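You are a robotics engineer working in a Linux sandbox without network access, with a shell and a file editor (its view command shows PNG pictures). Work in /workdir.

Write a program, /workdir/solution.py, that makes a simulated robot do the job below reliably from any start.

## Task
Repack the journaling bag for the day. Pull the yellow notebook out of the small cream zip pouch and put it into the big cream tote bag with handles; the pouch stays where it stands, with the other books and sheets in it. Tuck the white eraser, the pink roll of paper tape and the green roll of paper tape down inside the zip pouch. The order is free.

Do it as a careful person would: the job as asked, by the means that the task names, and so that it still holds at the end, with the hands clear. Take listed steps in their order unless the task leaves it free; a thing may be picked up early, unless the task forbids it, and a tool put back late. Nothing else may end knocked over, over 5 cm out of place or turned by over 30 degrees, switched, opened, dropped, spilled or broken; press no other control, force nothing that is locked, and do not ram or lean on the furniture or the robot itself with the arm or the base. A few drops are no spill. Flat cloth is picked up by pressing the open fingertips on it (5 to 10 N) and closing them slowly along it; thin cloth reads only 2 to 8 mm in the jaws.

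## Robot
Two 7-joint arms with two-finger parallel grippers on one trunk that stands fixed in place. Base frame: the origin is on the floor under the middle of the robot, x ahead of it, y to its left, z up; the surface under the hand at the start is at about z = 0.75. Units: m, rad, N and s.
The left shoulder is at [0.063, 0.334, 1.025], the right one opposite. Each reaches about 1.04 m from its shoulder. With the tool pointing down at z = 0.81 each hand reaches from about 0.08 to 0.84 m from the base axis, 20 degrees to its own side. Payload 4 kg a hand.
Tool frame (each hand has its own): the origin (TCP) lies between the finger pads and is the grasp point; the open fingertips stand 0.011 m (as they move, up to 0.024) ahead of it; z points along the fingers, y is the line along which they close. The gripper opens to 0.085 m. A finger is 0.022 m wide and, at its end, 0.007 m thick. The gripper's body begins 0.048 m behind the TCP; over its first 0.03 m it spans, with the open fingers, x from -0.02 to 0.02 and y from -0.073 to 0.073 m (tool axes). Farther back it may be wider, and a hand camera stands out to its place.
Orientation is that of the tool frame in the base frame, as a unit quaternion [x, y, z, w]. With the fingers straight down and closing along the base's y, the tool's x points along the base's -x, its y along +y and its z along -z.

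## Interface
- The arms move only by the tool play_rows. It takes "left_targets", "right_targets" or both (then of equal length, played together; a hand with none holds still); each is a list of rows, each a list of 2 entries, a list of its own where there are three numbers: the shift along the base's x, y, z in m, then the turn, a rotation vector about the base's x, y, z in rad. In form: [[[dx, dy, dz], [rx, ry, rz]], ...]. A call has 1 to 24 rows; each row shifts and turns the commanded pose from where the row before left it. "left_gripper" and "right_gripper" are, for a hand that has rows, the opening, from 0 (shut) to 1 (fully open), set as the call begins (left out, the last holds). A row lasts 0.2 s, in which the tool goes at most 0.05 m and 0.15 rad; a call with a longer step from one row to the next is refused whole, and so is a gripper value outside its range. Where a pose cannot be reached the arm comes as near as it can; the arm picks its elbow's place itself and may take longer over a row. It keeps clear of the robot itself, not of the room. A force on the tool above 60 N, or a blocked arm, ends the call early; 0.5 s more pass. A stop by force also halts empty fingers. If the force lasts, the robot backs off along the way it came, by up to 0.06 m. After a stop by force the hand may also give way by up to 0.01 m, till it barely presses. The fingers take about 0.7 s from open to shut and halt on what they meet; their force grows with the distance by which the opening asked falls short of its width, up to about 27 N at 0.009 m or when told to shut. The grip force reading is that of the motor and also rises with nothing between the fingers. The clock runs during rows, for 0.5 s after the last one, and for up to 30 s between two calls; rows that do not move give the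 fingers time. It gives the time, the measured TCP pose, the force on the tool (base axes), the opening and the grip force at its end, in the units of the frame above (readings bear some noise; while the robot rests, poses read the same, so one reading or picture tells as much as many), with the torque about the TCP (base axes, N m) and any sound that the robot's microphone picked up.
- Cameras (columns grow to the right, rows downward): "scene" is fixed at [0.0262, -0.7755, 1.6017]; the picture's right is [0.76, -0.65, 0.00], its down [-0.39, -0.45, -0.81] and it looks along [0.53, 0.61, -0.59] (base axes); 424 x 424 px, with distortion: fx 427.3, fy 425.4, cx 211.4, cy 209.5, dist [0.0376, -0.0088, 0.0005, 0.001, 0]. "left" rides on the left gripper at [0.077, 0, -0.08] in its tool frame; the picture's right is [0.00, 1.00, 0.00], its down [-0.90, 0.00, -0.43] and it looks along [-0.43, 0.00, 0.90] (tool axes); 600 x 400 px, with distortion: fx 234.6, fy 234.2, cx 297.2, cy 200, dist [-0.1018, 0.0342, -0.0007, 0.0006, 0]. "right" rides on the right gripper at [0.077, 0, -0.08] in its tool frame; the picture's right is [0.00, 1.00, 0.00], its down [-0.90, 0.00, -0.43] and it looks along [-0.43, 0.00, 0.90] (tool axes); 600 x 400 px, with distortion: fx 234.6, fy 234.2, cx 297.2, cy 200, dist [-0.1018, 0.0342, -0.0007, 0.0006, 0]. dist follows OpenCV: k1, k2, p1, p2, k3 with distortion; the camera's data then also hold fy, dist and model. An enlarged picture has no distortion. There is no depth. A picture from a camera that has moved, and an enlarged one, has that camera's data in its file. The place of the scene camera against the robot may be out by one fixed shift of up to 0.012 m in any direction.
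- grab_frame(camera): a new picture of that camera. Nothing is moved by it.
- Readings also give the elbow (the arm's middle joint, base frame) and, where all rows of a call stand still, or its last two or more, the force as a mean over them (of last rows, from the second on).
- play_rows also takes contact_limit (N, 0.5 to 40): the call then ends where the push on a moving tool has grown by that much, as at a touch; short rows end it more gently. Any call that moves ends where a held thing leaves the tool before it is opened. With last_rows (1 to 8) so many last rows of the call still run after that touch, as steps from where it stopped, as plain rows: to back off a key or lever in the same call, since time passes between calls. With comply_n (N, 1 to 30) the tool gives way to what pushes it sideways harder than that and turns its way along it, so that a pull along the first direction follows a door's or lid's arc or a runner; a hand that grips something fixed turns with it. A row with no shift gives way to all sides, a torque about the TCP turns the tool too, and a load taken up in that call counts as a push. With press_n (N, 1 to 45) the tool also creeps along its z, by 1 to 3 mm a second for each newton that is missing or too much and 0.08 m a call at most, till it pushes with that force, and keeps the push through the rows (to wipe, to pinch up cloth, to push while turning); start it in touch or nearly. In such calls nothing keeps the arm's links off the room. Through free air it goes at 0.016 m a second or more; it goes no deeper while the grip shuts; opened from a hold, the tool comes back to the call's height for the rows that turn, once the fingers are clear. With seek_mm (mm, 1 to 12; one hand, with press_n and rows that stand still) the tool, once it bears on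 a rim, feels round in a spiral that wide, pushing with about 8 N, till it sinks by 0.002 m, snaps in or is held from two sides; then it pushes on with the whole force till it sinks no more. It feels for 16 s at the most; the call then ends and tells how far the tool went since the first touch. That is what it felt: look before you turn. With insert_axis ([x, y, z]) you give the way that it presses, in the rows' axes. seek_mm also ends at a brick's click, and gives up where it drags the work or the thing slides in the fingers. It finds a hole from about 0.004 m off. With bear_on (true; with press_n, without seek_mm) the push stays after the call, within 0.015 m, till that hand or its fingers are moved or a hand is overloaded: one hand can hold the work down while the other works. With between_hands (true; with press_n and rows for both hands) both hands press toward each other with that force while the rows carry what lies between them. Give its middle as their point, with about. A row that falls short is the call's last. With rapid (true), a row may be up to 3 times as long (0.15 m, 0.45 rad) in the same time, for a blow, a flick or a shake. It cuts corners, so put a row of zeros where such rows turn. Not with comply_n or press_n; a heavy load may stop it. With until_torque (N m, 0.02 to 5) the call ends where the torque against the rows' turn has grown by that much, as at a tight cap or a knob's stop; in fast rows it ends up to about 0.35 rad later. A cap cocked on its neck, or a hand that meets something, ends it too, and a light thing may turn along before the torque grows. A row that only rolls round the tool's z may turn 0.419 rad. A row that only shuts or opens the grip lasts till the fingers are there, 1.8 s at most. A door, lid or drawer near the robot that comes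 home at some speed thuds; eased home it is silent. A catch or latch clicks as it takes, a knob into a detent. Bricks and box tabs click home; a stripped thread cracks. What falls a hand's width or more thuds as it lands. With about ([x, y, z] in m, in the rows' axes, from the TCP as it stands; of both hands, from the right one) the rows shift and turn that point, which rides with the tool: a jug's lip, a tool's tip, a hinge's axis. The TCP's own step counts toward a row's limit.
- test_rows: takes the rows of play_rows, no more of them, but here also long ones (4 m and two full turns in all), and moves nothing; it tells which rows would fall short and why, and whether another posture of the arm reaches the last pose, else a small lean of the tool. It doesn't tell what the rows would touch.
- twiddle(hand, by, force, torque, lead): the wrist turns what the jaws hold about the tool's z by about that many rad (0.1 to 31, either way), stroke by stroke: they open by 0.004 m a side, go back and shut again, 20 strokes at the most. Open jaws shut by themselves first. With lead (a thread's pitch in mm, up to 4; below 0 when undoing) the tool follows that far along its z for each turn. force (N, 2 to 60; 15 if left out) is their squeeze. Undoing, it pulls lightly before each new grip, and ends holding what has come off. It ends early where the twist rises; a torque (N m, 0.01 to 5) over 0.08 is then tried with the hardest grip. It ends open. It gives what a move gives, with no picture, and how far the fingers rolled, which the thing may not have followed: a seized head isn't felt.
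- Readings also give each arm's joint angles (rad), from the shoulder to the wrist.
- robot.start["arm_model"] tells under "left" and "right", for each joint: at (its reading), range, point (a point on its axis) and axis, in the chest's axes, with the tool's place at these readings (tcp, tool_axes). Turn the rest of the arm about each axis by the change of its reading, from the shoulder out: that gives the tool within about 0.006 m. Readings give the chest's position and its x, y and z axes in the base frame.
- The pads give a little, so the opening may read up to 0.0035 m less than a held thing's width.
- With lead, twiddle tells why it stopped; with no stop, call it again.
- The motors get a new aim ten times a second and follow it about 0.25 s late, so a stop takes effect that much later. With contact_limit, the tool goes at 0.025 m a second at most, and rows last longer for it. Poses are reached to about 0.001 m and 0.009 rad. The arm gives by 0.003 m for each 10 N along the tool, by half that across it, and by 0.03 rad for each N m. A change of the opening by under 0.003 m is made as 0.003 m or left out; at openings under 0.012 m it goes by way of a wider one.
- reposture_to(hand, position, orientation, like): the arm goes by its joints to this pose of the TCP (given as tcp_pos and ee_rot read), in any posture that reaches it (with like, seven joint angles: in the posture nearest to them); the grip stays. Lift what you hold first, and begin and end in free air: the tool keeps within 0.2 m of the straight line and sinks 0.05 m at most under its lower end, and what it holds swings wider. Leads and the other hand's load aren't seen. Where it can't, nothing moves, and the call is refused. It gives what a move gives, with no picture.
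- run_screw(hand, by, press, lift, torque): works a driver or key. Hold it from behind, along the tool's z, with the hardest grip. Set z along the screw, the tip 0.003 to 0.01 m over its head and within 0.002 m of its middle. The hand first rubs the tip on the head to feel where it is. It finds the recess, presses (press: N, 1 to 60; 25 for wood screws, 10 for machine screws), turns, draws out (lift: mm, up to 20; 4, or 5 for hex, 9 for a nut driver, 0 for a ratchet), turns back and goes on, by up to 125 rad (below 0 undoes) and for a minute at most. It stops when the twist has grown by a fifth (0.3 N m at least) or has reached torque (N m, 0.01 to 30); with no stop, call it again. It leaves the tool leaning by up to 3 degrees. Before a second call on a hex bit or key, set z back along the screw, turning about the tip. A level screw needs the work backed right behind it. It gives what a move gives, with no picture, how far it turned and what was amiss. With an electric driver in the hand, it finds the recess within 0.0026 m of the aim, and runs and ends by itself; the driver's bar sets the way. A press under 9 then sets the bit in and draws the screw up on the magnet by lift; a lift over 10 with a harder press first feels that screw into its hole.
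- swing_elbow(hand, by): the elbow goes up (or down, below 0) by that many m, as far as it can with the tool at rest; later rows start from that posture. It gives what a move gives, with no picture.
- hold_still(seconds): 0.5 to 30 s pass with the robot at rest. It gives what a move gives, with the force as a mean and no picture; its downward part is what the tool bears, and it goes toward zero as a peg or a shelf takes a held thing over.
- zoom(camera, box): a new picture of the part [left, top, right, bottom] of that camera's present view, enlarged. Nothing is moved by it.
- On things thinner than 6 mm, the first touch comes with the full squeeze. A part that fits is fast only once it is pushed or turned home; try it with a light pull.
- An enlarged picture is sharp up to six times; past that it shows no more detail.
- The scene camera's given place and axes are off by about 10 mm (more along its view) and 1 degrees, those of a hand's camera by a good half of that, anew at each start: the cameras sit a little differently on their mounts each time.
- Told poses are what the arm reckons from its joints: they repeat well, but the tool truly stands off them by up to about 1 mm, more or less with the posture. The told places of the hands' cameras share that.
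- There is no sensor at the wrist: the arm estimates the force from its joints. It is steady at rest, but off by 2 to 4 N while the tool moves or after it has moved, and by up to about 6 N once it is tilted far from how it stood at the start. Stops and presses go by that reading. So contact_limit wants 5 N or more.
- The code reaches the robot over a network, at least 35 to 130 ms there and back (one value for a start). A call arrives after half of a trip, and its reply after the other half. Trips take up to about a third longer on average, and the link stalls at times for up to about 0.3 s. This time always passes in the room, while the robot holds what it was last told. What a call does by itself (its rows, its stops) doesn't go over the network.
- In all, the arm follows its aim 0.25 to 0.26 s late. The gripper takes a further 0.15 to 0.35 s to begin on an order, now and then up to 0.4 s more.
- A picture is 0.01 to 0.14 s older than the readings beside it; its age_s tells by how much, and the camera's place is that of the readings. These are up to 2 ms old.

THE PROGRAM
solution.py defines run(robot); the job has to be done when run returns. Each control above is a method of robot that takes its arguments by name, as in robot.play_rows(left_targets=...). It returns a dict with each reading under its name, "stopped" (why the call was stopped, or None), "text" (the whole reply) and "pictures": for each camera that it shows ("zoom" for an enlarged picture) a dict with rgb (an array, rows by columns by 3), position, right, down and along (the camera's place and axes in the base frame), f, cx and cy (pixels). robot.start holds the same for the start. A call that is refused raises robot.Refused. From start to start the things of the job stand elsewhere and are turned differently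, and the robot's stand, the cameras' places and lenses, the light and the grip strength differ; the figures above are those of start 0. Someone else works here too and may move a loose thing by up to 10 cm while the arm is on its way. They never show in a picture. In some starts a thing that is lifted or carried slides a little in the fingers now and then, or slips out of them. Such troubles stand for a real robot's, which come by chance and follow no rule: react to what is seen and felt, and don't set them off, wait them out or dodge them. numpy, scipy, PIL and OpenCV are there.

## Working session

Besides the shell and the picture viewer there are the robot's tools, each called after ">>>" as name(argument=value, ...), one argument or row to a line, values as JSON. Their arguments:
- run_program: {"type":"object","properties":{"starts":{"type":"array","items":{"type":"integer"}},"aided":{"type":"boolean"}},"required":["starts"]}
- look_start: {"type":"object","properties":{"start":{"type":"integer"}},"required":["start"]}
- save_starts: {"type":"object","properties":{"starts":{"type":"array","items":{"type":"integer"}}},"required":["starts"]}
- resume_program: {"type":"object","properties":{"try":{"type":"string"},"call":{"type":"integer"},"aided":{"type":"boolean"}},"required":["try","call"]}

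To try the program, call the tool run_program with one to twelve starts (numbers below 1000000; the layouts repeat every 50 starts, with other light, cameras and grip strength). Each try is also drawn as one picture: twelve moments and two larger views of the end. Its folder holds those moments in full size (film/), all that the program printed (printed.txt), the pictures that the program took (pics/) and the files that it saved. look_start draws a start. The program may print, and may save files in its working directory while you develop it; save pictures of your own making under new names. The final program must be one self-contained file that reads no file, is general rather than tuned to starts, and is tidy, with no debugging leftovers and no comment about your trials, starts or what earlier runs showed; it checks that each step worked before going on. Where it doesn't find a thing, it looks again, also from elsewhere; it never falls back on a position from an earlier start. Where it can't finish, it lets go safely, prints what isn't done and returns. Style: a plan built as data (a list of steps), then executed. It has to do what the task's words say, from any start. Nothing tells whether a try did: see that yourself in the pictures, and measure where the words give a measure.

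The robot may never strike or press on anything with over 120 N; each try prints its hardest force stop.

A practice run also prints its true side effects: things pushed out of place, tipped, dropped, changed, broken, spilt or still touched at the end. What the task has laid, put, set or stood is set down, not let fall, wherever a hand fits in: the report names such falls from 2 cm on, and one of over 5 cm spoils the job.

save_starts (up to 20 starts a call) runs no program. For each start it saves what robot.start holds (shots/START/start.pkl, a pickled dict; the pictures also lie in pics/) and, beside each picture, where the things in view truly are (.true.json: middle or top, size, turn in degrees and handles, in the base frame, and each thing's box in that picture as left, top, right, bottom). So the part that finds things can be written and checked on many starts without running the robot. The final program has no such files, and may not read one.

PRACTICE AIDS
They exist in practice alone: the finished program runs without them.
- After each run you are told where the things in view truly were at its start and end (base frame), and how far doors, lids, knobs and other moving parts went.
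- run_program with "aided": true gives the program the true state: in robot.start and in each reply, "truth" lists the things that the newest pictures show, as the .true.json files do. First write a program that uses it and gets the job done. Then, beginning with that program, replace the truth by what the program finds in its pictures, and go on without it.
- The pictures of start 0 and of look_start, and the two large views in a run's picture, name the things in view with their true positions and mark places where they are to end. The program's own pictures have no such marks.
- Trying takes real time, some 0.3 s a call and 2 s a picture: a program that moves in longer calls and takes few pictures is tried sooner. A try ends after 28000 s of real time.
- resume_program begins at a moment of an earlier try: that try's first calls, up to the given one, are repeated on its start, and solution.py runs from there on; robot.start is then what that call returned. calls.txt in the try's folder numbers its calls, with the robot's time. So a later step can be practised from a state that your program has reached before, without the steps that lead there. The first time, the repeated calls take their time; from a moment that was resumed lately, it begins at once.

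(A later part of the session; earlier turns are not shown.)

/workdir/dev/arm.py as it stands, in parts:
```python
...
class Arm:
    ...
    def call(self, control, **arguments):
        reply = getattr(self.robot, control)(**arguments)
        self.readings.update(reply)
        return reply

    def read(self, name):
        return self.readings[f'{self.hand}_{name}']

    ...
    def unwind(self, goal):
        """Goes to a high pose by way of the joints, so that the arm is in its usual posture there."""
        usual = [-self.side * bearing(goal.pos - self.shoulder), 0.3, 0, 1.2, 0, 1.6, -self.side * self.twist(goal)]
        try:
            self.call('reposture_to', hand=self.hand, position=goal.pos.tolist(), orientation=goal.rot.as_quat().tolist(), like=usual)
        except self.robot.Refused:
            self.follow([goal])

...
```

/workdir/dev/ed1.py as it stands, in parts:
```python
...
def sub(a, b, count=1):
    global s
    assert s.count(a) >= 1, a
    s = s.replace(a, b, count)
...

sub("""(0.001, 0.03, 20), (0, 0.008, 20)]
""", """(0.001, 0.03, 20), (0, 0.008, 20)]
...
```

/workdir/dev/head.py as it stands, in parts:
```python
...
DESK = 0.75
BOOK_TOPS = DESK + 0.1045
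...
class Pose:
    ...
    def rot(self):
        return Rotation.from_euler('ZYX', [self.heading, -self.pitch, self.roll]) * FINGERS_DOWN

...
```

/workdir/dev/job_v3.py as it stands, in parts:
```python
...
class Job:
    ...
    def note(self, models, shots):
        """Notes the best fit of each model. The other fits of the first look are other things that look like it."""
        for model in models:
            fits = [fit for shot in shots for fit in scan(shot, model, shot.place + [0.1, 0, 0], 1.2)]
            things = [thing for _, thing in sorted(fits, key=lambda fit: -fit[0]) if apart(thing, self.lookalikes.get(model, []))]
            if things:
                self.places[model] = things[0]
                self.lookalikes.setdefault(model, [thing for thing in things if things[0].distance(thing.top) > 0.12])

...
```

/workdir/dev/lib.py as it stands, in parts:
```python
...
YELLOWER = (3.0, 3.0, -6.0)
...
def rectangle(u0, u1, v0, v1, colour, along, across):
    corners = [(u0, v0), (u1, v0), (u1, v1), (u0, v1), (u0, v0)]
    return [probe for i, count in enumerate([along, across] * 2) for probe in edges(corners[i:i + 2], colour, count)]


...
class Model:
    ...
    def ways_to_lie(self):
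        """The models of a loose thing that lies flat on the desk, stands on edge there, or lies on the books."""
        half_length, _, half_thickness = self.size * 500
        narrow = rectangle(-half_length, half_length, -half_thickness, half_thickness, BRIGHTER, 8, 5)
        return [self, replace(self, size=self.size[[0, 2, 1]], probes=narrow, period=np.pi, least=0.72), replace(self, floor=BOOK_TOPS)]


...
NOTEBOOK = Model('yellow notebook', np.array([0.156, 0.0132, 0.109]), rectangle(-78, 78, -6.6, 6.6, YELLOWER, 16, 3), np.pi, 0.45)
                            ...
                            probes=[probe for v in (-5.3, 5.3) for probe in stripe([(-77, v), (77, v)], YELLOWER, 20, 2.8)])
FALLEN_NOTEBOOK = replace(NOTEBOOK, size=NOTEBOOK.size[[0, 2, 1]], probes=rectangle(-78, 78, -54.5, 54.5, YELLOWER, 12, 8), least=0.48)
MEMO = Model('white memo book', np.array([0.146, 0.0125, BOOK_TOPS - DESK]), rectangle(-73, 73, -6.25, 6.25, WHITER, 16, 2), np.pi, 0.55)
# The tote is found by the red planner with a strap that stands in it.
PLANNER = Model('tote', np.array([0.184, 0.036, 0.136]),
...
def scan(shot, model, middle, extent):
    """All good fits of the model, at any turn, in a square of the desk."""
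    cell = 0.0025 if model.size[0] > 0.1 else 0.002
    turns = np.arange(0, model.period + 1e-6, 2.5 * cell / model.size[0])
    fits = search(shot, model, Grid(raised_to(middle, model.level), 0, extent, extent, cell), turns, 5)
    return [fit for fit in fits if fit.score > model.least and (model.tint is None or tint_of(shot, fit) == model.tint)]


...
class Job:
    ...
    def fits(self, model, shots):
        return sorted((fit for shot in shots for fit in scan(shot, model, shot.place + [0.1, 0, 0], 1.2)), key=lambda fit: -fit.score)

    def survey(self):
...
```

```bash
cd /workdir/runs; cut -c1-170 062_start341/log.txt | sed -n '/take eraser/,$p' | grep -v 'park\|unwind' | head -40; grep -h 'inserted' 062_start3[2-6]*/log.txt | awk '{printf "%s/%s ", $4, $6}' | fold -w 200
```

```text
 258.2 take eraser
 258.2 approach eraser
 258.2   grasp right head 307 pitch 50 side -1 width 62 tilt 45 shift 0 cost 1.32
 264.1   look 19 approach right w 84.8 
 264.1   spot eraser at [354.3  20.4]  score 0.75 moved [-0.5  0.6] err [0.3 0.4]
 264.1   grasp right head 305 pitch 50 side -1 width 62 tilt 45 shift 0 cost 1.32
 267.3   lower -0.2 [0.3, -0.5, 0.0]
 269.3   hold w 62.0 dz -0.1
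 269.3 tuck eraser
 269.3 look_at_gap
 275.0   look 20 look_at_gap right w 62.0 inhand [0.3 0.2 0.1] tilt 52 yaw 173.0
 275.0   gap centre 2.7 width 14.4 yaw 351.8
 280.4   inserted depth 11.6 pitch 5 w 62.0 [2.3, 0.9, 1.9]
 282.4   inserted depth 8.6 pitch -18 w 62.0 [3.8, 1.2, -1.3]
 282.4   TROUBLE in tuck Trouble('it does not stand upright between the books') w 62.0 [670.8 -58.5 881.5] [ 0.3  0.9  0.   1.  -0.3  1.1 -1.9]
 282.4 recover
 283.9 set_down
 294.4   lower 0.5 [1.8, 0.3, 1.0]
 307.1 take eraser
 307.1 approach eraser
 307.1   grasp right head 319 pitch 50 side -1 width 22 tilt 40 shift 0 cost 0.60
 317.1   look 21 approach right w 46.1 
 317.1   spot eraser at [491.5 163.6]  score 0.98 moved [0. 0.] err [-0.5  0.6]
 317.1   grasp right head 319 pitch 50 side -1 width 22 tilt 40 shift 0 cost 0.60
 320.4   lower -0.1 [-2.2, -0.2, 0.7]
 322.2   hold w 22.0 dz 0.4
 322.2 tuck eraser
 322.2 look_at_gap
 328.4   look 22 look_at_gap right w 22.0 inhand [ 0.3 -0.1  0.7] tilt 52 yaw -93.0
 328.4   gap centre 3.1 width 15.6 yaw 351.8
 333.4   inserted depth 9.3 pitch -0 w 22.0 [1.3, -2.7, 1.5]
 337.1   inserted depth 22.0 pitch -36 w 22.0 [1.8, 0.5, -1.0]
 340.3 press_down eraser
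 345.9   lower 0.8 [1.2, 0.0, 0.3]
 345.9   pressed 0.8
 349.5 confirm_tucked eraser
 355.6   look 23 look_into_pouch right w 85.3 
 355.6   spot pouch at [671.3 -54.3]  score 0.79 moved [-0.9 -0.2] err [0.3 0.7]
 355.6   spot eraser None true [0.726, -0.06, 0.779]
 355.6 notebook_is_astray
12.2/5 10.3/-36 12.0/5 9.5/-36 10.7/5 21.0/-36 12.6/5 9.3/-36 10.3/5 14.8/5 8.6/-36 10.2/5 20.9/-36 12.6/5 10.6/-36 13.3/5 10.3/-36 10.0/5 22.4/-36 12.4/5 9.8/-36 9.5/-0 13.6/0 9.0/-36 11.6/5 8.6/-18 
9.3/-0 22.0/-36 12.3/5 10.1/-36 13.6/5 8.8/-36 11.1/5 21.5/-36 12.6/5 9.5/-36 12.6/5 9.3/-36 9.5/5 22.6/-36 10.8/5 11.4/-36 11.9/5 9.6/-36 10.5/5 22.7/-36 12.2/5 10.7/-36 12.9/5 8.8/-36 10.4/5 22.0/-3
6 11.7/5 10.1/-36 12.4/4 11.0/-36 10.7/5 21.8/-36 12.8/5 9.1/-36 12.8/5 10.7/-35 8.8/0 21.9/-36 11.4/5 10.0/-36 13.4/5 9.4/-36 10.1/5 9.5/-27 
```

```bash
cd /workdir/dev; cat > ed6.py <<'EOF'
exec(open('ed1.py').read().split('sub("""(0.001')[0])
sub('''        return sorted((fit for shot in shots for fit in scan(shot, model, shot.place + [0.1, 0, 0], 1.2)), key=lambda fit: -fit.score)
''', '''        fits = [fit for shot in shots for fit in scan(shot, model, shot.place + [0.1, 0, 0], 1.2)]
        return sorted(fits, key=lambda fit: -fit.score)
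''')
open('job.py', 'w').write(s)
s = open('arm.py').read()
sub('''            self.call('reposture_to', hand=self.hand, position=goal.pos.tolist(), orientation=goal.rot.as_quat().tolist(), like=usual)
''', '''            self.call('reposture_to', hand=self.hand, position=goal.pos.tolist(),
                      orientation=goal.rot.as_quat().tolist(), like=usual)
''')
s = s.lstrip('\n')
open('arm.py', 'w').write(s)
s = open('head.py').read()
open('head.py', 'w').write(s.rstrip('\n') + '\n\n')
s = open('find.py').read()
sub('''        return [self, replace(self, size=self.size[[0, 2, 1]], probes=narrow, period=np.pi, least=0.72), replace(self, floor=BOOK_TOPS)]
''', '''        on_edge = replace(self, size=self.size[[0, 2, 1]], probes=narrow, period=np.pi, least=0.72)
        return [self, on_edge, replace(self, floor=BOOK_TOPS)]
''')
sub('''FALLEN_NOTEBOOK = replace(NOTEBOOK, size=NOTEBOOK.size[[0, 2, 1]], probes=rectangle(-78, 78, -54.5, 54.5, YELLOWER, 12, 8), least=0.48)''',
'''FALLEN_NOTEBOOK = replace(NOTEBOOK, size=NOTEBOOK.size[[0, 2, 1]], least=0.48,
                          probes=rectangle(-78, 78, -54.5, 54.5, YELLOWER, 12, 8))''')
sub('''BOOK_TOPS - DESK]), rectangle(-73''', '''BOOK_TOPS - DESK]),
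             rectangle(-73''')
open('find.py', 'w').write(s.rstrip('\n') + '\n\n\n')
s = open('cam.py').read()
open('cam.py', 'w').write(s.rstrip('\n') + '\n\n\n')
s = open('arm.py').read()
open('arm.py', 'w').write(s.rstrip('\n') + '\n\n\n')
EOF
python ed6.py; sh build.sh; cp lib.py ../solution.py; cp job.py job_v8.py; cp find.py find_v8.py; cp lib.py lib_v8.py; python -m py_compile ../solution.py; grep -n '^# ----' -B3 -A2 lib.py | cut -c1-60 | head -60; grep -n -i 'truth\|debug\|pickle\|open(\|trial' ../solution.py
```

```text
38-    """A thing is not to be found, so that trying again i
39-
40-
41:# -------------------------------------------------------
42-
43-def wrap(angle, period=2 * np.pi):
--
141-    centres = pose.point(spheres[:, :3])
142-    return min(((thing.distance(centres) - spheres[:, 3]
143-
144:# ------------------------------------------------------
145-
146-
--
294-        return Shot(self.call('grab_frame', camera=self.
295-
296-
297:# ------------------------------------------------------
298-
299-class Shot:
--
413-            mount[:] = least_squares(misfit, mount, loss
414-
415-
416:# ------------------------------------------------------
417-
418-BRIGHTER = (1.0, 1.0, 1.0)
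--
612-        return [self.grid.place(patch.mean(0)) for patch
613-
614-
615:# ------------------------------------------------------
616-
617-PICK_PITCH = rad(50)
--
748-    return way, lean
749-
750-
751:# ------------------------------------------------------
752-
753-class Job:
--
1339-        arm.grip(FULL_OPENING)
1340-
1341-
1342:# -----------------------------------------------------
1343-
1344-@dataclass
```

>>> run_program(
  starts=[400,402,403,405,406,409,410,414,418,421,427,430],
)

```text
start 400: the program ran to its end; ended at 347 s after 171 calls; force stops 0; side effects: none; picture: runs/064_start400/film.png
truly, at the start (base frame, m): yellow notebook middle [0.677, -0.456, 0.808], turned 82.0 degrees; canvas tote bag middle [0.968, -0.276, 0.834]; eraser middle [0.296, -0.218, 0.756], turned -161.0 degrees; canvas zip pouch middle [0.671, -0.455, 0.808]; washi tape roll middle [0.48, -0.378, 0.757], turned 70.0 degrees; washi tape roll middle [0.452, -0.069, 0.757], turned -22.0 degrees; sticker sheet middle [0.663, -0.479, 0.807], its own corners [[0.605, -0.473, 0.751], [0.72, -0.489, 0.751], [0.72, -0.485, 0.862], [0.605, -0.47, 0.862]], 10% lying open; sticker sheet middle [0.663, -0.478, 0.805], its own corners [[0.602, -0.471, 0.751], [0.723, -0.487, 0.751], [0.723, -0.485, 0.859], [0.602, -0.469, 0.859]], 10% lying open; kraft card middle [0.666, -0.482, 0.807], its own corners [[0.621, -0.477, 0.751], [0.711, -0.489, 0.751], [0.711, -0.485, 0.863], [0.622, -0.473, 0.863]], 11% lying open; grey notebook middle [0.67, -0.47, 0.802], turned 83.0 degrees; grey notebook cover middle [0.671, -0.462, 0.803], turned to -0.0 degrees (shut 0.0, open 180.0); yellow notebook cover middle [0.678, -0.449, 0.807], turned to 0.0 degrees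 (shut 0.0, open 180.0); white memo book middle [0.679, -0.44, 0.803], turned -89.0 degrees; white memo book cover middle [0.679, -0.433, 0.804], turned to -0.0 degrees (shut 0.0, open 180.0)
truly, at the end (base frame, m): yellow notebook middle [0.919, -0.278, 0.808], turned -179.0 degrees; canvas tote bag middle [0.967, -0.276, 0.835]; eraser middle [0.67, -0.455, 0.803], turned 174.0 degrees; canvas zip pouch middle [0.671, -0.456, 0.808]; washi tape roll middle [0.643, -0.451, 0.771], turned 173.0 degrees
truly, parts that move: grey notebook cover turns from 0 (shut) to 180 (open) degrees: -0 at the start, -0 to -0 on the way, 0 at the end; yellow notebook cover turns from 0 (shut) to 180 (open) degrees: 0 at the start, 0 to 0 on the way, -0 at the end; white memo book cover turns from 0 (shut) to 180 (open) degrees: -0 at the start, -0 to -0 on the way, -0 at the end; black sticker album cover turns from 0 (shut) to 180 (open) degrees: -0 at the start, -0 to -0 on the way, -0 at the end; zip pull turns from 0 (shut) to 25 (open) degrees: -5.7 at the start, -5.7 to 25 on the way, 25 at the end; lobster clasp turns from 0 (shut) to 110 (open) degrees: -1.8 at the start, -15.2 to -1.8 on the way, -9.8 at the end; flowered planner strap turns from 0 (shut) to 90 (open) degrees: -0 at the start, -0 to -0 on the way, -0 at the end; black journal cover turns from 0 (shut) to 180 (open) degrees: 1 at the start, 1 to 11.5 on the way, 6.4 at the end
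take the yellow notebook out of the pouch for the tote: the right arm was stopped: stopped in row 3 (right hand): the held thing left the tool; the commanded pose is now the measured one

start 402: the program ran to its end; ended at 579 s after 315 calls; force stops 0; side effects: none; picture: runs/064_start402/film.png
truly, at the start (base frame, m): yellow notebook middle [0.677, -0.256, 0.808], turned 82.0 degrees; canvas tote bag middle [0.968, -0.076, 0.834]; eraser middle [0.233, -0.092, 0.756], turned -147.0 degrees; canvas zip pouch middle [0.671, -0.255, 0.808]; washi tape roll middle [0.791, 0.116, 0.757], turned 16.0 degrees; washi tape roll middle [0.467, 0.17, 0.757], turned 146.0 degrees; sticker sheet middle [0.663, -0.279, 0.807], its own corners [[0.605, -0.273, 0.751], [0.72, -0.289, 0.751], [0.72, -0.285, 0.862], [0.605, -0.27, 0.862]], 10% lying open; sticker sheet middle [0.663, -0.278, 0.805], its own corners [[0.602, -0.271, 0.751], [0.723, -0.287, 0.751], [0.723, -0.285, 0.859], [0.602, -0.269, 0.859]], 10% lying open; kraft card middle [0.666, -0.282, 0.807], its own corners [[0.621, -0.277, 0.751], [0.711, -0.289, 0.751], [0.711, -0.285, 0.863], [0.622, -0.273, 0.863]], 11% lying open; yellow notebook cover middle [0.678, -0.249, 0.807], turned to 0.0 degrees (shut 0.0, open 180.0); grey notebook cover middle [0.671, -0.262, 0.803], turned to -0.0 degrees (shut 0.0, open 180.0); white memo book cover middle [0.68, -0.233, 0.804], turned to -0.0 degrees (shut 0.0, open 180.0); white memo book middle [0.679, -0.24, 0.803], turned -89.0 degrees; grey notebook middle [0.67, -0.27, 0.802], turned 83.0 degrees; black sticker album middle [0.679, -0.231, 0.799], turned -97.0 degrees; zip pull middle [0.759, -0.278, 0.877], turned to -5.7 degrees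 (shut 0.0, open 25.0)
truly, at the end (base frame, m): yellow notebook middle [0.919, -0.078, 0.808], turned -179.0 degrees; canvas tote bag middle [0.967, -0.076, 0.835]; eraser middle [0.672, -0.255, 0.762], turned 174.0 degrees; canvas zip pouch middle [0.671, -0.255, 0.808]; washi tape roll middle [0.791, 0.116, 0.757], turned 16.0 degrees; washi tape roll middle [0.467, 0.17, 0.757], turned 146.0 degrees
truly, parts that move: yellow notebook cover turns from 0 (shut) to 180 (open) degrees: 0 at the start, 0 to 0 on the way, -0 at the end; grey notebook cover turns from 0 (shut) to 180 (open) degrees: -0 at the start, -0 to -0 on the way, 0 at the end; white memo book cover turns from 0 (shut) to 180 (open) degrees: -0 at the start, -0 to -0 on the way, -0 at the end; zip pull turns from 0 (shut) to 25 (open) degrees: -5.7 at the start, -5.7 to 25 on the way, 25 at the end; key ring turns from 0 (shut) to 120 (open) degrees: -2.6 at the start, -29.1 to -2.6 on the way, -24.6 at the end; lobster clasp turns from 0 (shut) to 110 (open) degrees: -1.8 at the start, -14.3 to -1.8 on the way, -13.8 at the end; flowered planner strap turns from 0 (shut) to 90 (open) degrees: -0 at the start, -0 to -0 on the way, -0 at the end; flowered planner cover turns from 0 (shut) to 180 (open) degrees: 0 at the start, 0 to 0 on the way, 0 at the end
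tuck the pink roll into the pouch: the pink roll is nowhere to be seen
NOT DONE: tuck the pink roll into the pouch
tuck the green roll into the pouch: the green roll is nowhere to be seen
NOT DONE: tuck the green roll into the pouch

start 403: the program ran to its end; ended at 1245 s after 576 calls; force stops 0; side effects: paper scrap was pushed out of place; picture: runs/064_start403/film.png
truly, at the start (base frame, m): yellow notebook middle [0.677, -0.206, 0.808], turned 82.0 degrees; canvas tote bag middle [0.968, -0.026, 0.834]; eraser middle [0.492, -0.061, 0.756], turned -132.0 degrees; canvas zip pouch middle [0.671, -0.205, 0.808]; washi tape roll middle [0.421, 0.082, 0.757], turned 20.0 degrees; washi tape roll middle [0.592, -0.076, 0.757], turned -156.0 degrees
truly, at the end (base frame, m): yellow notebook middle [0.921, -0.027, 0.808], turned -172.0 degrees; canvas tote bag middle [0.967, -0.026, 0.834]; eraser middle [0.319, 0.067, 0.756], turned 44.0 degrees; canvas zip pouch middle [0.671, -0.205, 0.808]; washi tape roll middle [0.519, 0.13, 0.757], turned 121.0 degrees; washi tape roll middle [0.365, 0.189, 0.757], turned 4.0 degrees
truly, parts that move: zip pull turns from 0 (shut) to 25 (open) degrees: -5.7 at the start, -5.7 to 25 on the way, 25 at the end; yellow notebook cover turns from 0 (shut) to 180 (open) degrees: 0 at the start, -0.1 to 0 on the way, -0 at the end; pink sticker book cover turns from 0 (shut) to 180 (open) degrees: -0 at the start, -0 to -0 on the way, -0 at the end; grey notebook cover turns from 0 (shut) to 180 (open) degrees: -0 at the start, -0 to 0.1 on the way, -0 at the end; key ring turns from 0 (shut) to 120 (open) degrees: -2.6 at the start, -29.6 to -0.4 on the way, -8.6 at the end; lobster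 clasp turns from 0 (shut) to 110 (open) degrees: -1.8 at the start, -7.6 to -1.8 on the way, -7.6 at the end; flowered planner strap turns from 0 (shut) to 90 (open) degrees: -0 at the start, -0 to -0 on the way, -0 at the end; flowered planner cover turns from 0 (shut) to 180 (open) degrees: 0 at the start, 0 to 0 on the way, 0 at the end
take the yellow notebook out of the pouch for the tote: the right arm was stopped: stopped in row 3 (right hand): the held thing left the tool; the commanded pose is now the measured one
tuck the pink roll into the pouch: it does not go in between the books
tuck the pink roll into the pouch: it does not go in between the books
tuck the pink roll into the pouch: it does not go in between the books
tuck the pink roll into the pouch: it does not go in between the books
tuck the pink roll into the pouch: it sticks between the books
tuck the pink roll into the pouch: it does not go in between the books
NOT DONE: tuck the pink roll into the pouch
tuck the green roll into the pouch: it does not go in between the books
tuck the green roll into the pouch: it does not go in between the books
tuck the green roll into the pouch: it does not go in between the books
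tuck the green roll into the pouch: it does not go in between the books
tuck the green roll into the pouch: it does not go in between the books
tuck the green roll into the pouch: it does not go in between the books
NOT DONE: tuck the green roll into the pouch
tuck the eraser into the pouch: it does not go in between the books
tuck the eraser into the pouch: it does not go in between the books
tuck the eraser into the pouch: the right arm was stopped: stopped in row 4 (right hand): the held thing left the tool; the commanded pose is now the measured one
tuck the eraser into the pouch: it does not go in between the books
tuck the eraser into the pouch: it does not go in between the books
tuck the eraser into the pouch: it does not go in between the books
NOT DONE: tuck the eraser into the pouch

start 405: the program ran to its end; ended at 332 s after 153 calls; force stops 0; side effects: none; picture: runs/064_start405/film.png
truly, at the start (base frame, m): yellow notebook middle [0.677, -0.056, 0.808], turned 82.0 degrees; canvas tote bag middle [0.968, 0.124, 0.834]; eraser middle [0.346, -0.159, 0.756], turned 144.0 degrees; canvas zip pouch middle [0.671, -0.055, 0.808]; washi tape roll middle [0.534, -0.087, 0.757], turned 93.0 degrees; washi tape roll middle [0.435, 0.153, 0.757], turned -126.0 degrees
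truly, at the end (base frame, m): yellow notebook middle [0.92, 0.134, 0.808], turned -138.0 degrees; canvas tote bag middle [0.967, 0.124, 0.834]; canvas zip pouch middle [0.671, -0.056, 0.808]; washi tape roll middle [0.653, -0.051, 0.771], turned 173.0 degrees
truly, parts that move: flowered planner strap turns from 0 (shut) to 90 (open) degrees: -0 at the start, -0 to -0 on the way, -0 at the end; pink sticker book cover turns from 0 (shut) to 180 (open) degrees: -0 at the start, -0 to -0 on the way, -0 at the end; zip pull turns from 0 (shut) to 25 (open) degrees: -5.7 at the start, -5.7 to 25 on the way, 25 at the end; key ring turns from 0 (shut) to 120 (open) degrees: -2.6 at the start, -28.3 to 1.7 on the way, -20.3 at the end; lobster clasp turns from 0 (shut) to 110 (open) degrees: -1.8 at the start, -15 to -1.8 on the way, -8.9 at the end; grey notebook cover turns from 0 (shut) to 180 (open) degrees: -0 at the start, -0 to -0 on the way, -0 at the end; yellow notebook cover turns from 0 (shut) to 180 (open) degrees: 0 at the start, -0.1 to 0 on the way, -0 at the end; flowered planner cover turns from 0 (shut) to 180 (open) degrees: 0 at the start, 0 to 0 on the way, 0 at the end
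tuck the green roll into the pouch: the right arm was stopped: stopped in row 14 (right hand): the held thing left the tool; the commanded pose is now the measured one

start 406: the program ran to its end; ended at 306 s after 140 calls; force stops 0; side effects: none; picture: runs/064_start406/film.png
truly, at the start (base frame, m): yellow notebook middle [0.677, -0.206, 0.808], turned 82.0 degrees; canvas tote bag middle [0.968, -0.026, 0.834]; eraser middle [0.629, -0.111, 0.756], turned -70.0 degrees; canvas zip pouch middle [0.671, -0.205, 0.808]; washi tape roll middle [0.401, 0.228, 0.757], turned 118.0 degrees; washi tape roll middle [0.711, 0.183, 0.757], turned -132.0 degrees
truly, at the end (base frame, m): yellow notebook middle [0.92, -0.027, 0.808], turned -179.0 degrees; canvas tote bag middle [0.967, -0.026, 0.834]; eraser middle [0.708, -0.207, 0.782], turned 174.0 degrees; canvas zip pouch middle [0.671, -0.205, 0.808]; washi tape roll middle [0.74, -0.212, 0.772], turned -6.0 degrees
truly, parts that move: grey notebook cover turns from 0 (shut) to 180 (open) degrees: -0 at the start, -0 to -0 on the way, 0 at the end; zip pull turns from 0 (shut) to 25 (open) degrees: -5.7 at the start, -5.7 to 25 on the way, 25 at the end; yellow notebook cover turns from 0 (shut) to 180 (open) degrees: 0 at the start, 0 to 0 on the way, 0 at the end; pink sticker book cover turns from 0 (shut) to 180 (open) degrees: -0 at the start, -0 to -0 on the way, -0 at the end; key ring turns from 0 (shut) to 120 (open) degrees: -2.6 at the start, -29.2 to -0.1 on the way, -20.6 at the end; lobster clasp turns from 0 (shut) to 110 (open) degrees: -1.8 at the start, -16.6 to -1.8 on the way, -9.9 at the end; flowered planner strap turns from 0 (shut) to 90 (open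) degrees: -0 at the start, -0 to -0 on the way, -0 at the end; flowered planner cover turns from 0 (shut) to 180 (open) degrees: 0 at the start, 0 to 0 on the way, 0 at the end

start 409: the program ran to its end; ended at 683 s after 354 calls; force stops 0; side effects: memo book was pushed out of place; sticker album was pushed out of place; grey notebook was pushed out of place; pouch was pushed out of place; sticker sheet was pushed out of place; picture: runs/064_start409/film.png
truly, at the start (base frame, m): yellow notebook middle [0.677, -0.356, 0.808], turned 82.0 degrees; canvas tote bag middle [0.968, -0.176, 0.834]; eraser middle [0.421, -0.367, 0.756], turned 145.0 degrees; canvas zip pouch middle [0.671, -0.355, 0.808]; washi tape roll middle [0.69, -0.156, 0.757], turned -78.0 degrees; washi tape roll middle [0.724, -0.241, 0.757], turned -18.0 degrees
truly, at the end (base frame, m): yellow notebook middle [0.915, -0.175, 0.805], turned -13.0 degrees; canvas tote bag middle [0.967, -0.176, 0.835]; eraser middle [0.561, 0.109, 0.756], turned 41.0 degrees; canvas zip pouch middle [0.671, -0.295, 0.773]; washi tape roll middle [0.671, -0.146, 0.771], turned -80.0 degrees; washi tape roll middle [0.719, -0.21, 0.757], turned 7.0 degrees
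truly, parts that move: yellow notebook cover turns from 0 (shut) to 180 (open) degrees: 0 at the start, 0 to 0 on the way, -0 at the end; grey notebook cover turns from 0 (shut) to 180 (open) degrees: -0 at the start, -0 to 0.6 on the way, -0 at the end; white memo book cover turns from 0 (shut) to 180 (open) degrees: -0 at the start, -0 to -0 on the way, -0 at the end; black sticker album cover turns from 0 (shut) to 180 (open) degrees: -0 at the start, -0 to -0 on the way, -0 at the end; zip pull turns from 0 (shut) to 25 (open) degrees: -5.7 at the start, -5.7 to 25 on the way, 25 at the end; key ring turns from 0 (shut) to 120 (open) degrees: -2.6 at the start, -24.3 to 5.4 on the way, 2.3 at the end; lobster clasp turns from 0 (shut) to 110 (open) degrees: -1.8 at the start, -1.8 to 27.3 on the way, 27.3 at the end; flowered planner strap turns from 0 (shut) to 90 (open) degrees: -0 at the start, -0 to -0 on the way, -0 at the end
take the yellow notebook out of the pouch for the tote: the fingers do not hold it
tuck the pink roll into the pouch: the pink roll is nowhere to be seen
NOT DONE: tuck the pink roll into the pouch
tuck the green roll into the pouch: the green roll is nowhere to be seen
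NOT DONE: tuck the green roll into the pouch
tuck the eraser into the pouch: the pouch no longer stands open
NOT DONE: tuck the eraser into the pouch

start 410: the program ran to its end; ended at 303 s after 143 calls; force stops 0; side effects: none; picture: runs/064_start410/film.png
truly, at the start (base frame, m): yellow notebook middle [0.677, -0.156, 0.808], turned 82.0 degrees; canvas tote bag middle [0.968, 0.024, 0.834]; eraser middle [0.458, 0.037, 0.756], turned -31.0 degrees; canvas zip pouch middle [0.671, -0.155, 0.808]; washi tape roll middle [0.701, 0.09, 0.757], turned 31.0 degrees; washi tape roll middle [0.804, 0.24, 0.757], turned -102.0 degrees
truly, at the end (base frame, m): yellow notebook middle [0.923, 0.019, 0.808], turned 24.0 degrees; canvas tote bag middle [0.967, 0.024, 0.835]; eraser middle [0.603, -0.144, 0.782], turned 120.0 degrees; canvas zip pouch middle [0.671, -0.155, 0.808]; washi tape roll middle [0.642, -0.149, 0.771], turned -9.0 degrees; washi tape roll middle [0.684, -0.154, 0.772], turned 172.0 degrees
truly, parts that move: pink sticker book cover turns from 0 (shut) to 180 (open) degrees: -0 at the start, -0 to -0 on the way, -0 at the end; zip pull turns from 0 (shut) to 25 (open) degrees: -5.7 at the start, -5.7 to 25 on the way, 25 at the end; key ring turns from 0 (shut) to 120 (open) degrees: -2.6 at the start, -30.2 to -1.6 on the way, -21.1 at the end; lobster clasp turns from 0 (shut) to 110 (open) degrees: -1.8 at the start, -18.4 to -1.8 on the way, -9.1 at the end; yellow notebook cover turns from 0 (shut) to 180 (open) degrees: 0 at the start, 0 to 0 on the way, -0 at the end; grey notebook cover turns from 0 (shut) to 180 (open) degrees: -0 at the start, -0 to -0 on the way, 0 at the end; flowered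 planner strap turns from 0 (shut) to 90 (open) degrees: -0 at the start, -0 to -0 on the way, -0 at the end; flowered planner cover turns from 0 (shut) to 180 (open) degrees: 0 at the start, 0 to 0 on the way, 0 at the end

start 414: the program ran to its end; ended at 292 s after 140 calls; force stops 0; side effects: none; picture: runs/064_start414/film.png
truly, at the start (base frame, m): yellow notebook middle [0.677, -0.356, 0.808], turned 82.0 degrees; canvas tote bag middle [0.968, -0.176, 0.834]; eraser middle [0.385, -0.095, 0.756], turned 48.0 degrees; canvas zip pouch middle [0.671, -0.355, 0.808]; washi tape roll middle [0.626, -0.141, 0.757], turned -148.0 degrees; washi tape roll middle [0.776, -0.027, 0.757], turned 160.0 degrees
truly, at the end (base frame, m): yellow notebook middle [0.919, -0.177, 0.808], turned -179.0 degrees; canvas tote bag middle [0.967, -0.176, 0.834]; canvas zip pouch middle [0.671, -0.355, 0.808]; washi tape roll middle [0.644, -0.349, 0.772], turned 171.0 degrees; washi tape roll middle [0.688, -0.355, 0.771], turned 174.0 degrees
truly, parts that move: yellow notebook cover turns from 0 (shut) to 180 (open) degrees: 0 at the start, 0 to 0 on the way, -0 at the end; grey notebook cover turns from 0 (shut) to 180 (open) degrees: -0 at the start, -0 to -0 on the way, 0 at the end; white memo book cover turns from 0 (shut) to 180 (open) degrees: -0 at the start, -0 to -0 on the way, -0 at the end; zip pull turns from 0 (shut) to 25 (open) degrees: -5.7 at the start, -5.7 to 25 on the way, 25 at the end; black sticker album cover turns from 0 (shut) to 180 (open) degrees: -0 at the start, -0 to -0 on the way, -0 at the end; key ring turns from 0 (shut) to 120 (open) degrees: -2.6 at the start, -30.4 to -0.4 on the way, -20.9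 at the end; lobster clasp turns from 0 (shut) to 110 (open) degrees: -1.8 at the start, -17.1 to -1.8 on the way, -9.9 at the end; flowered planner strap turns from 0 (shut) to 90 (open) degrees: -0 at the start, -0 to -0 on the way, -0 at the end

start 418: the program ran to its end; ended at 369 s after 169 calls; force stops 0; side effects: none; picture: runs/064_start418/film.png
truly, at the start (base frame, m): yellow notebook middle [0.677, -0.256, 0.808], turned 82.0 degrees; canvas tote bag middle [0.968, -0.076, 0.834]; eraser middle [0.34, -0.205, 0.756], turned 166.0 degrees; canvas zip pouch middle [0.671, -0.255, 0.808]; washi tape roll middle [0.728, -0.143, 0.757], turned 112.0 degrees; washi tape roll middle [0.603, -0.029, 0.757], turned 118.0 degrees
truly, at the end (base frame, m): yellow notebook middle [0.919, -0.078, 0.808], turned -179.0 degrees; canvas tote bag middle [0.967, -0.076, 0.834]; canvas zip pouch middle [0.671, -0.256, 0.808]; washi tape roll middle [0.638, -0.248, 0.772], turned -9.0 degrees; washi tape roll middle [0.704, -0.259, 0.772], turned -6.0 degrees
truly, parts that move: grey notebook cover turns from 0 (shut) to 180 (open) degrees: -0 at the start, -0 to -0 on the way, -0 at the end; yellow notebook cover turns from 0 (shut) to 180 (open) degrees: 0 at the start, -0.1 to 0 on the way, -0 at the end; zip pull turns from 0 (shut) to 25 (open) degrees: -5.7 at the start, -5.7 to 25 on the way, 25 at the end; white memo book cover turns from 0 (shut) to 180 (open) degrees: -0 at the start, -0 to -0 on the way, -0 at the end; key ring turns from 0 (shut) to 120 (open) degrees: -2.6 at the start, -30.3 to -0.4 on the way, -19.4 at the end; lobster clasp turns from 0 (shut) to 110 (open) degrees: -1.8 at the start, -15.6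 to -1.8 on the way, -9 at the end; flowered planner strap turns from 0 (shut) to 90 (open) degrees: -0 at the start, -0 to -0 on the way, -0 at the end; flowered planner cover turns from 0 (shut) to 180 (open) degrees: 0 at the start, 0 to 0 on the way, 0 at the end
tuck the eraser into the pouch: it does not stand upright between the books

start 421: the program ran to its end; ended at 300 s after 136 calls; force stops 0; side effects: none; picture: runs/064_start421/film.png
truly, at the start (base frame, m): yellow notebook middle [0.677, -0.056, 0.808], turned 82.0 degrees; canvas tote bag middle [0.968, 0.124, 0.834]; eraser middle [0.278, 0.022, 0.756], turned -102.0 degrees; canvas zip pouch middle [0.671, -0.055, 0.808]; washi tape roll middle [0.643, 0.222, 0.757], turned 13.0 degrees; washi tape roll middle [0.495, 0.429, 0.757], turned 122.0 degrees; sticker sheet middle [0.663, -0.079, 0.807], its own corners [[0.605, -0.073, 0.751], [0.72, -0.089, 0.751], [0.72, -0.085, 0.862], [0.606, -0.069, 0.862]], 10% lying open
truly, at the end (base frame, m): yellow notebook middle [0.916, 0.134, 0.808], turned -180.0 degrees; canvas tote bag middle [0.967, 0.124, 0.834]; eraser middle [0.612, -0.045, 0.803], turned 177.0 degrees; canvas zip pouch middle [0.671, -0.055, 0.808]; washi tape roll middle [0.688, -0.057, 0.772], turned 173.0 degrees; washi tape roll middle [0.616, -0.044, 0.771], turned -8.0 degrees
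truly, parts that move: flowered planner strap turns from 0 (shut) to 90 (open) degrees: -0 at the start, -0 to -0 on the way, -0 at the end; pink sticker book cover turns from 0 (shut) to 180 (open) degrees: -0 at the start, -0 to -0 on the way, -0 at the end; zip pull turns from 0 (shut) to 25 (open) degrees: -5.7 at the start, -5.7 to 25 on the way, 25 at the end; key ring turns from 0 (shut) to 120 (open) degrees: -2.6 at the start, -27.7 to -0.1 on the way, -21.4 at the end; lobster clasp turns from 0 (shut) to 110 (open) degrees: -1.8 at the start, -14.4 to -1.8 on the way, -11.1 at the end; grey notebook cover turns from 0 (shut) to 180 (open) degrees: -0 at the start, -0 to -0 on the way, -0 at the end; yellow notebook cover turns from 0 (shut) to 180 (open) degrees: 0 at the start, 0 to 0 on the way, -0 at the end; flowered planner cover turns from 0 (shut) to 180 (open) degrees: 0 at the start, 0 to 0 on the way, 0 at the end

start 427: the program ran to its end; ended at 319 s after 143 calls; force stops 0; side effects: none; picture: runs/064_start427/film.png
truly, at the start (base frame, m): yellow notebook middle [0.677, -0.206, 0.808], turned 82.0 degrees; canvas tote bag middle [0.968, -0.026, 0.834]; eraser middle [0.358, -0.015, 0.756], turned -171.0 degrees; canvas zip pouch middle [0.671, -0.205, 0.808]; washi tape roll middle [0.581, -0.117, 0.757], turned -86.0 degrees; washi tape roll middle [0.517, 0.15, 0.757], turned -58.0 degrees
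truly, at the end (base frame, m): yellow notebook middle [0.922, -0.028, 0.808], turned 179.0 degrees; canvas tote bag middle [0.967, -0.026, 0.835]; canvas zip pouch middle [0.671, -0.205, 0.808]; washi tape roll middle [0.607, -0.196, 0.771], turned -7.0 degrees; washi tape roll middle [0.69, -0.207, 0.771], turned -7.0 degrees
truly, parts that move: grey notebook cover turns from 0 (shut) to 180 (open) degrees: -0 at the start, -0 to -0 on the way, -0 at the end; zip pull turns from 0 (shut) to 25 (open) degrees: -5.7 at the start, -5.9 to 25 on the way, 25 at the end; yellow notebook cover turns from 0 (shut) to 180 (open) degrees: 0 at the start, -0.1 to 0 on the way, -0 at the end; pink sticker book cover turns from 0 (shut) to 180 (open) degrees: -0 at the start, -0 to -0 on the way, -0 at the end; key ring turns from 0 (shut) to 120 (open) degrees: -2.6 at the start, -28.9 to 0.8 on the way, -20.4 at the end; lobster clasp turns from 0 (shut) to 110 (open) degrees: -1.8 at the start, -14.7 to -1.8 on the way, -9.8 at the end; flowered planner strap turns from 0 (shut) to 90 (open) degrees: -0 at the start, -0 to -0 on the way, -0 at the end; flowered planner cover turns from 0 (shut) to 180 (open) degrees: 0 at the start, 0 to 0 on the way, 0 at the end

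start 430: the program ran to its end; ended at 315 s after 139 calls; force stops 0; side effects: none; picture: runs/064_start430/film.png
truly, at the start (base frame, m): yellow notebook middle [0.677, -0.056, 0.808], turned 82.0 degrees; canvas tote bag middle [0.968, 0.124, 0.834]; eraser middle [0.515, -0.059, 0.756], turned -137.0 degrees; canvas zip pouch middle [0.671, -0.055, 0.808]; washi tape roll middle [0.491, 0.02, 0.757], turned 84.0 degrees; washi tape roll middle [0.673, 0.116, 0.757], turned 147.0 degrees
truly, at the end (base frame, m): yellow notebook middle [0.916, 0.134, 0.808], turned 180.0 degrees; canvas tote bag middle [0.967, 0.124, 0.834]; eraser middle [0.603, -0.042, 0.782], turned 94.0 degrees; canvas zip pouch middle [0.671, -0.055, 0.808]; washi tape roll middle [0.658, -0.051, 0.771], turned 171.0 degrees; washi tape roll middle [0.7, -0.056, 0.771], turned -8.0 degrees
truly, parts that move: flowered planner strap turns from 0 (shut) to 90 (open) degrees: -0 at the start, -0 to -0 on the way, -0 at the end; pink sticker book cover turns from 0 (shut) to 180 (open) degrees: -0 at the start, -0 to -0 on the way, -0 at the end; zip pull turns from 0 (shut) to 25 (open) degrees: -5.7 at the start, -5.7 to 25 on the way, 25 at the end; key ring turns from 0 (shut) to 120 (open) degrees: -2.6 at the start, -29.1 to -1.2 on the way, -21.9 at the end; lobster clasp turns from 0 (shut) to 110 (open) degrees: -1.8 at the start, -14.7 to -1.8 on the way, -10.4 at the end; grey notebook cover turns from 0 (shut) to 180 (open) degrees: -0 at the start, -0 to -0 on the way, 0 at the end; flowered planner cover turns from 0 (shut) to 180 (open) degrees: 0 at the start, 0 to 0 on the way, 0 at the end; black journal cover turns from 0 (shut) to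 180 (open) degrees: 1 at the start, 1 to 14.9 on the way, 5.7 at the end
```

```bash
cd /workdir; ls runs | tail -20; wc -l solution.py; cat runs/064_start402/printed.txt; ls runs/064_start402/pics | head -80
```

```text
062_start342
062_start345
062_start348
062_start349
062_start353
062_start361
062_start362
063_start316
064_start400
064_start402
064_start403
064_start405
064_start406
064_start409
064_start410
064_start414
064_start418
064_start421
064_start427
064_start430
1394 solution.py
tuck the pink roll into the pouch: the pink roll is nowhere to be seen
NOT DONE: tuck the pink roll into the pouch
tuck the green roll into the pouch: the green roll is nowhere to be seen
NOT DONE: tuck the green roll into the pouch
000_left.json
000_left.png
000_right.json
000_right.png
000_scene.json
000_scene.png
004_left.json
004_left.png
008_left.json
008_left.png
011_left.json
011_left.png
017_right.json
017_right.png
021_right.json
021_right.png
024_right.json
024_right.png
034_right.json
034_right.png
038_right.json
038_right.png
041_right.json
041_right.png
045_right.json
045_right.png
073_right.json
073_right.png
077_right.json
077_right.png
080_right.json
080_right.png
085_right.json
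085_right.png
088_right.json
088_right.png
092_right.json
092_right.png
095_right.json
095_right.png
098_right.json
098_right.png
105_left.json
105_left.png
108_left.json
108_left.png
111_left.json
111_left.png
116_right.json
116_right.png
119_right.json
119_right.png
122_right.json
122_right.png
127_right.json
127_right.png
130_right.json
130_right.png
136_left.json
136_left.png
139_left.json
139_left.png
143_left.json
143_left.png
146_left.json
146_left.png
152_right.json
152_right.png
155_right.json
155_right.png
165_right.json
165_right.png
168_right.json
168_right.png
171_right.json
171_right.png
174_right.json
174_right.png
178_right.json
178_right.png
```

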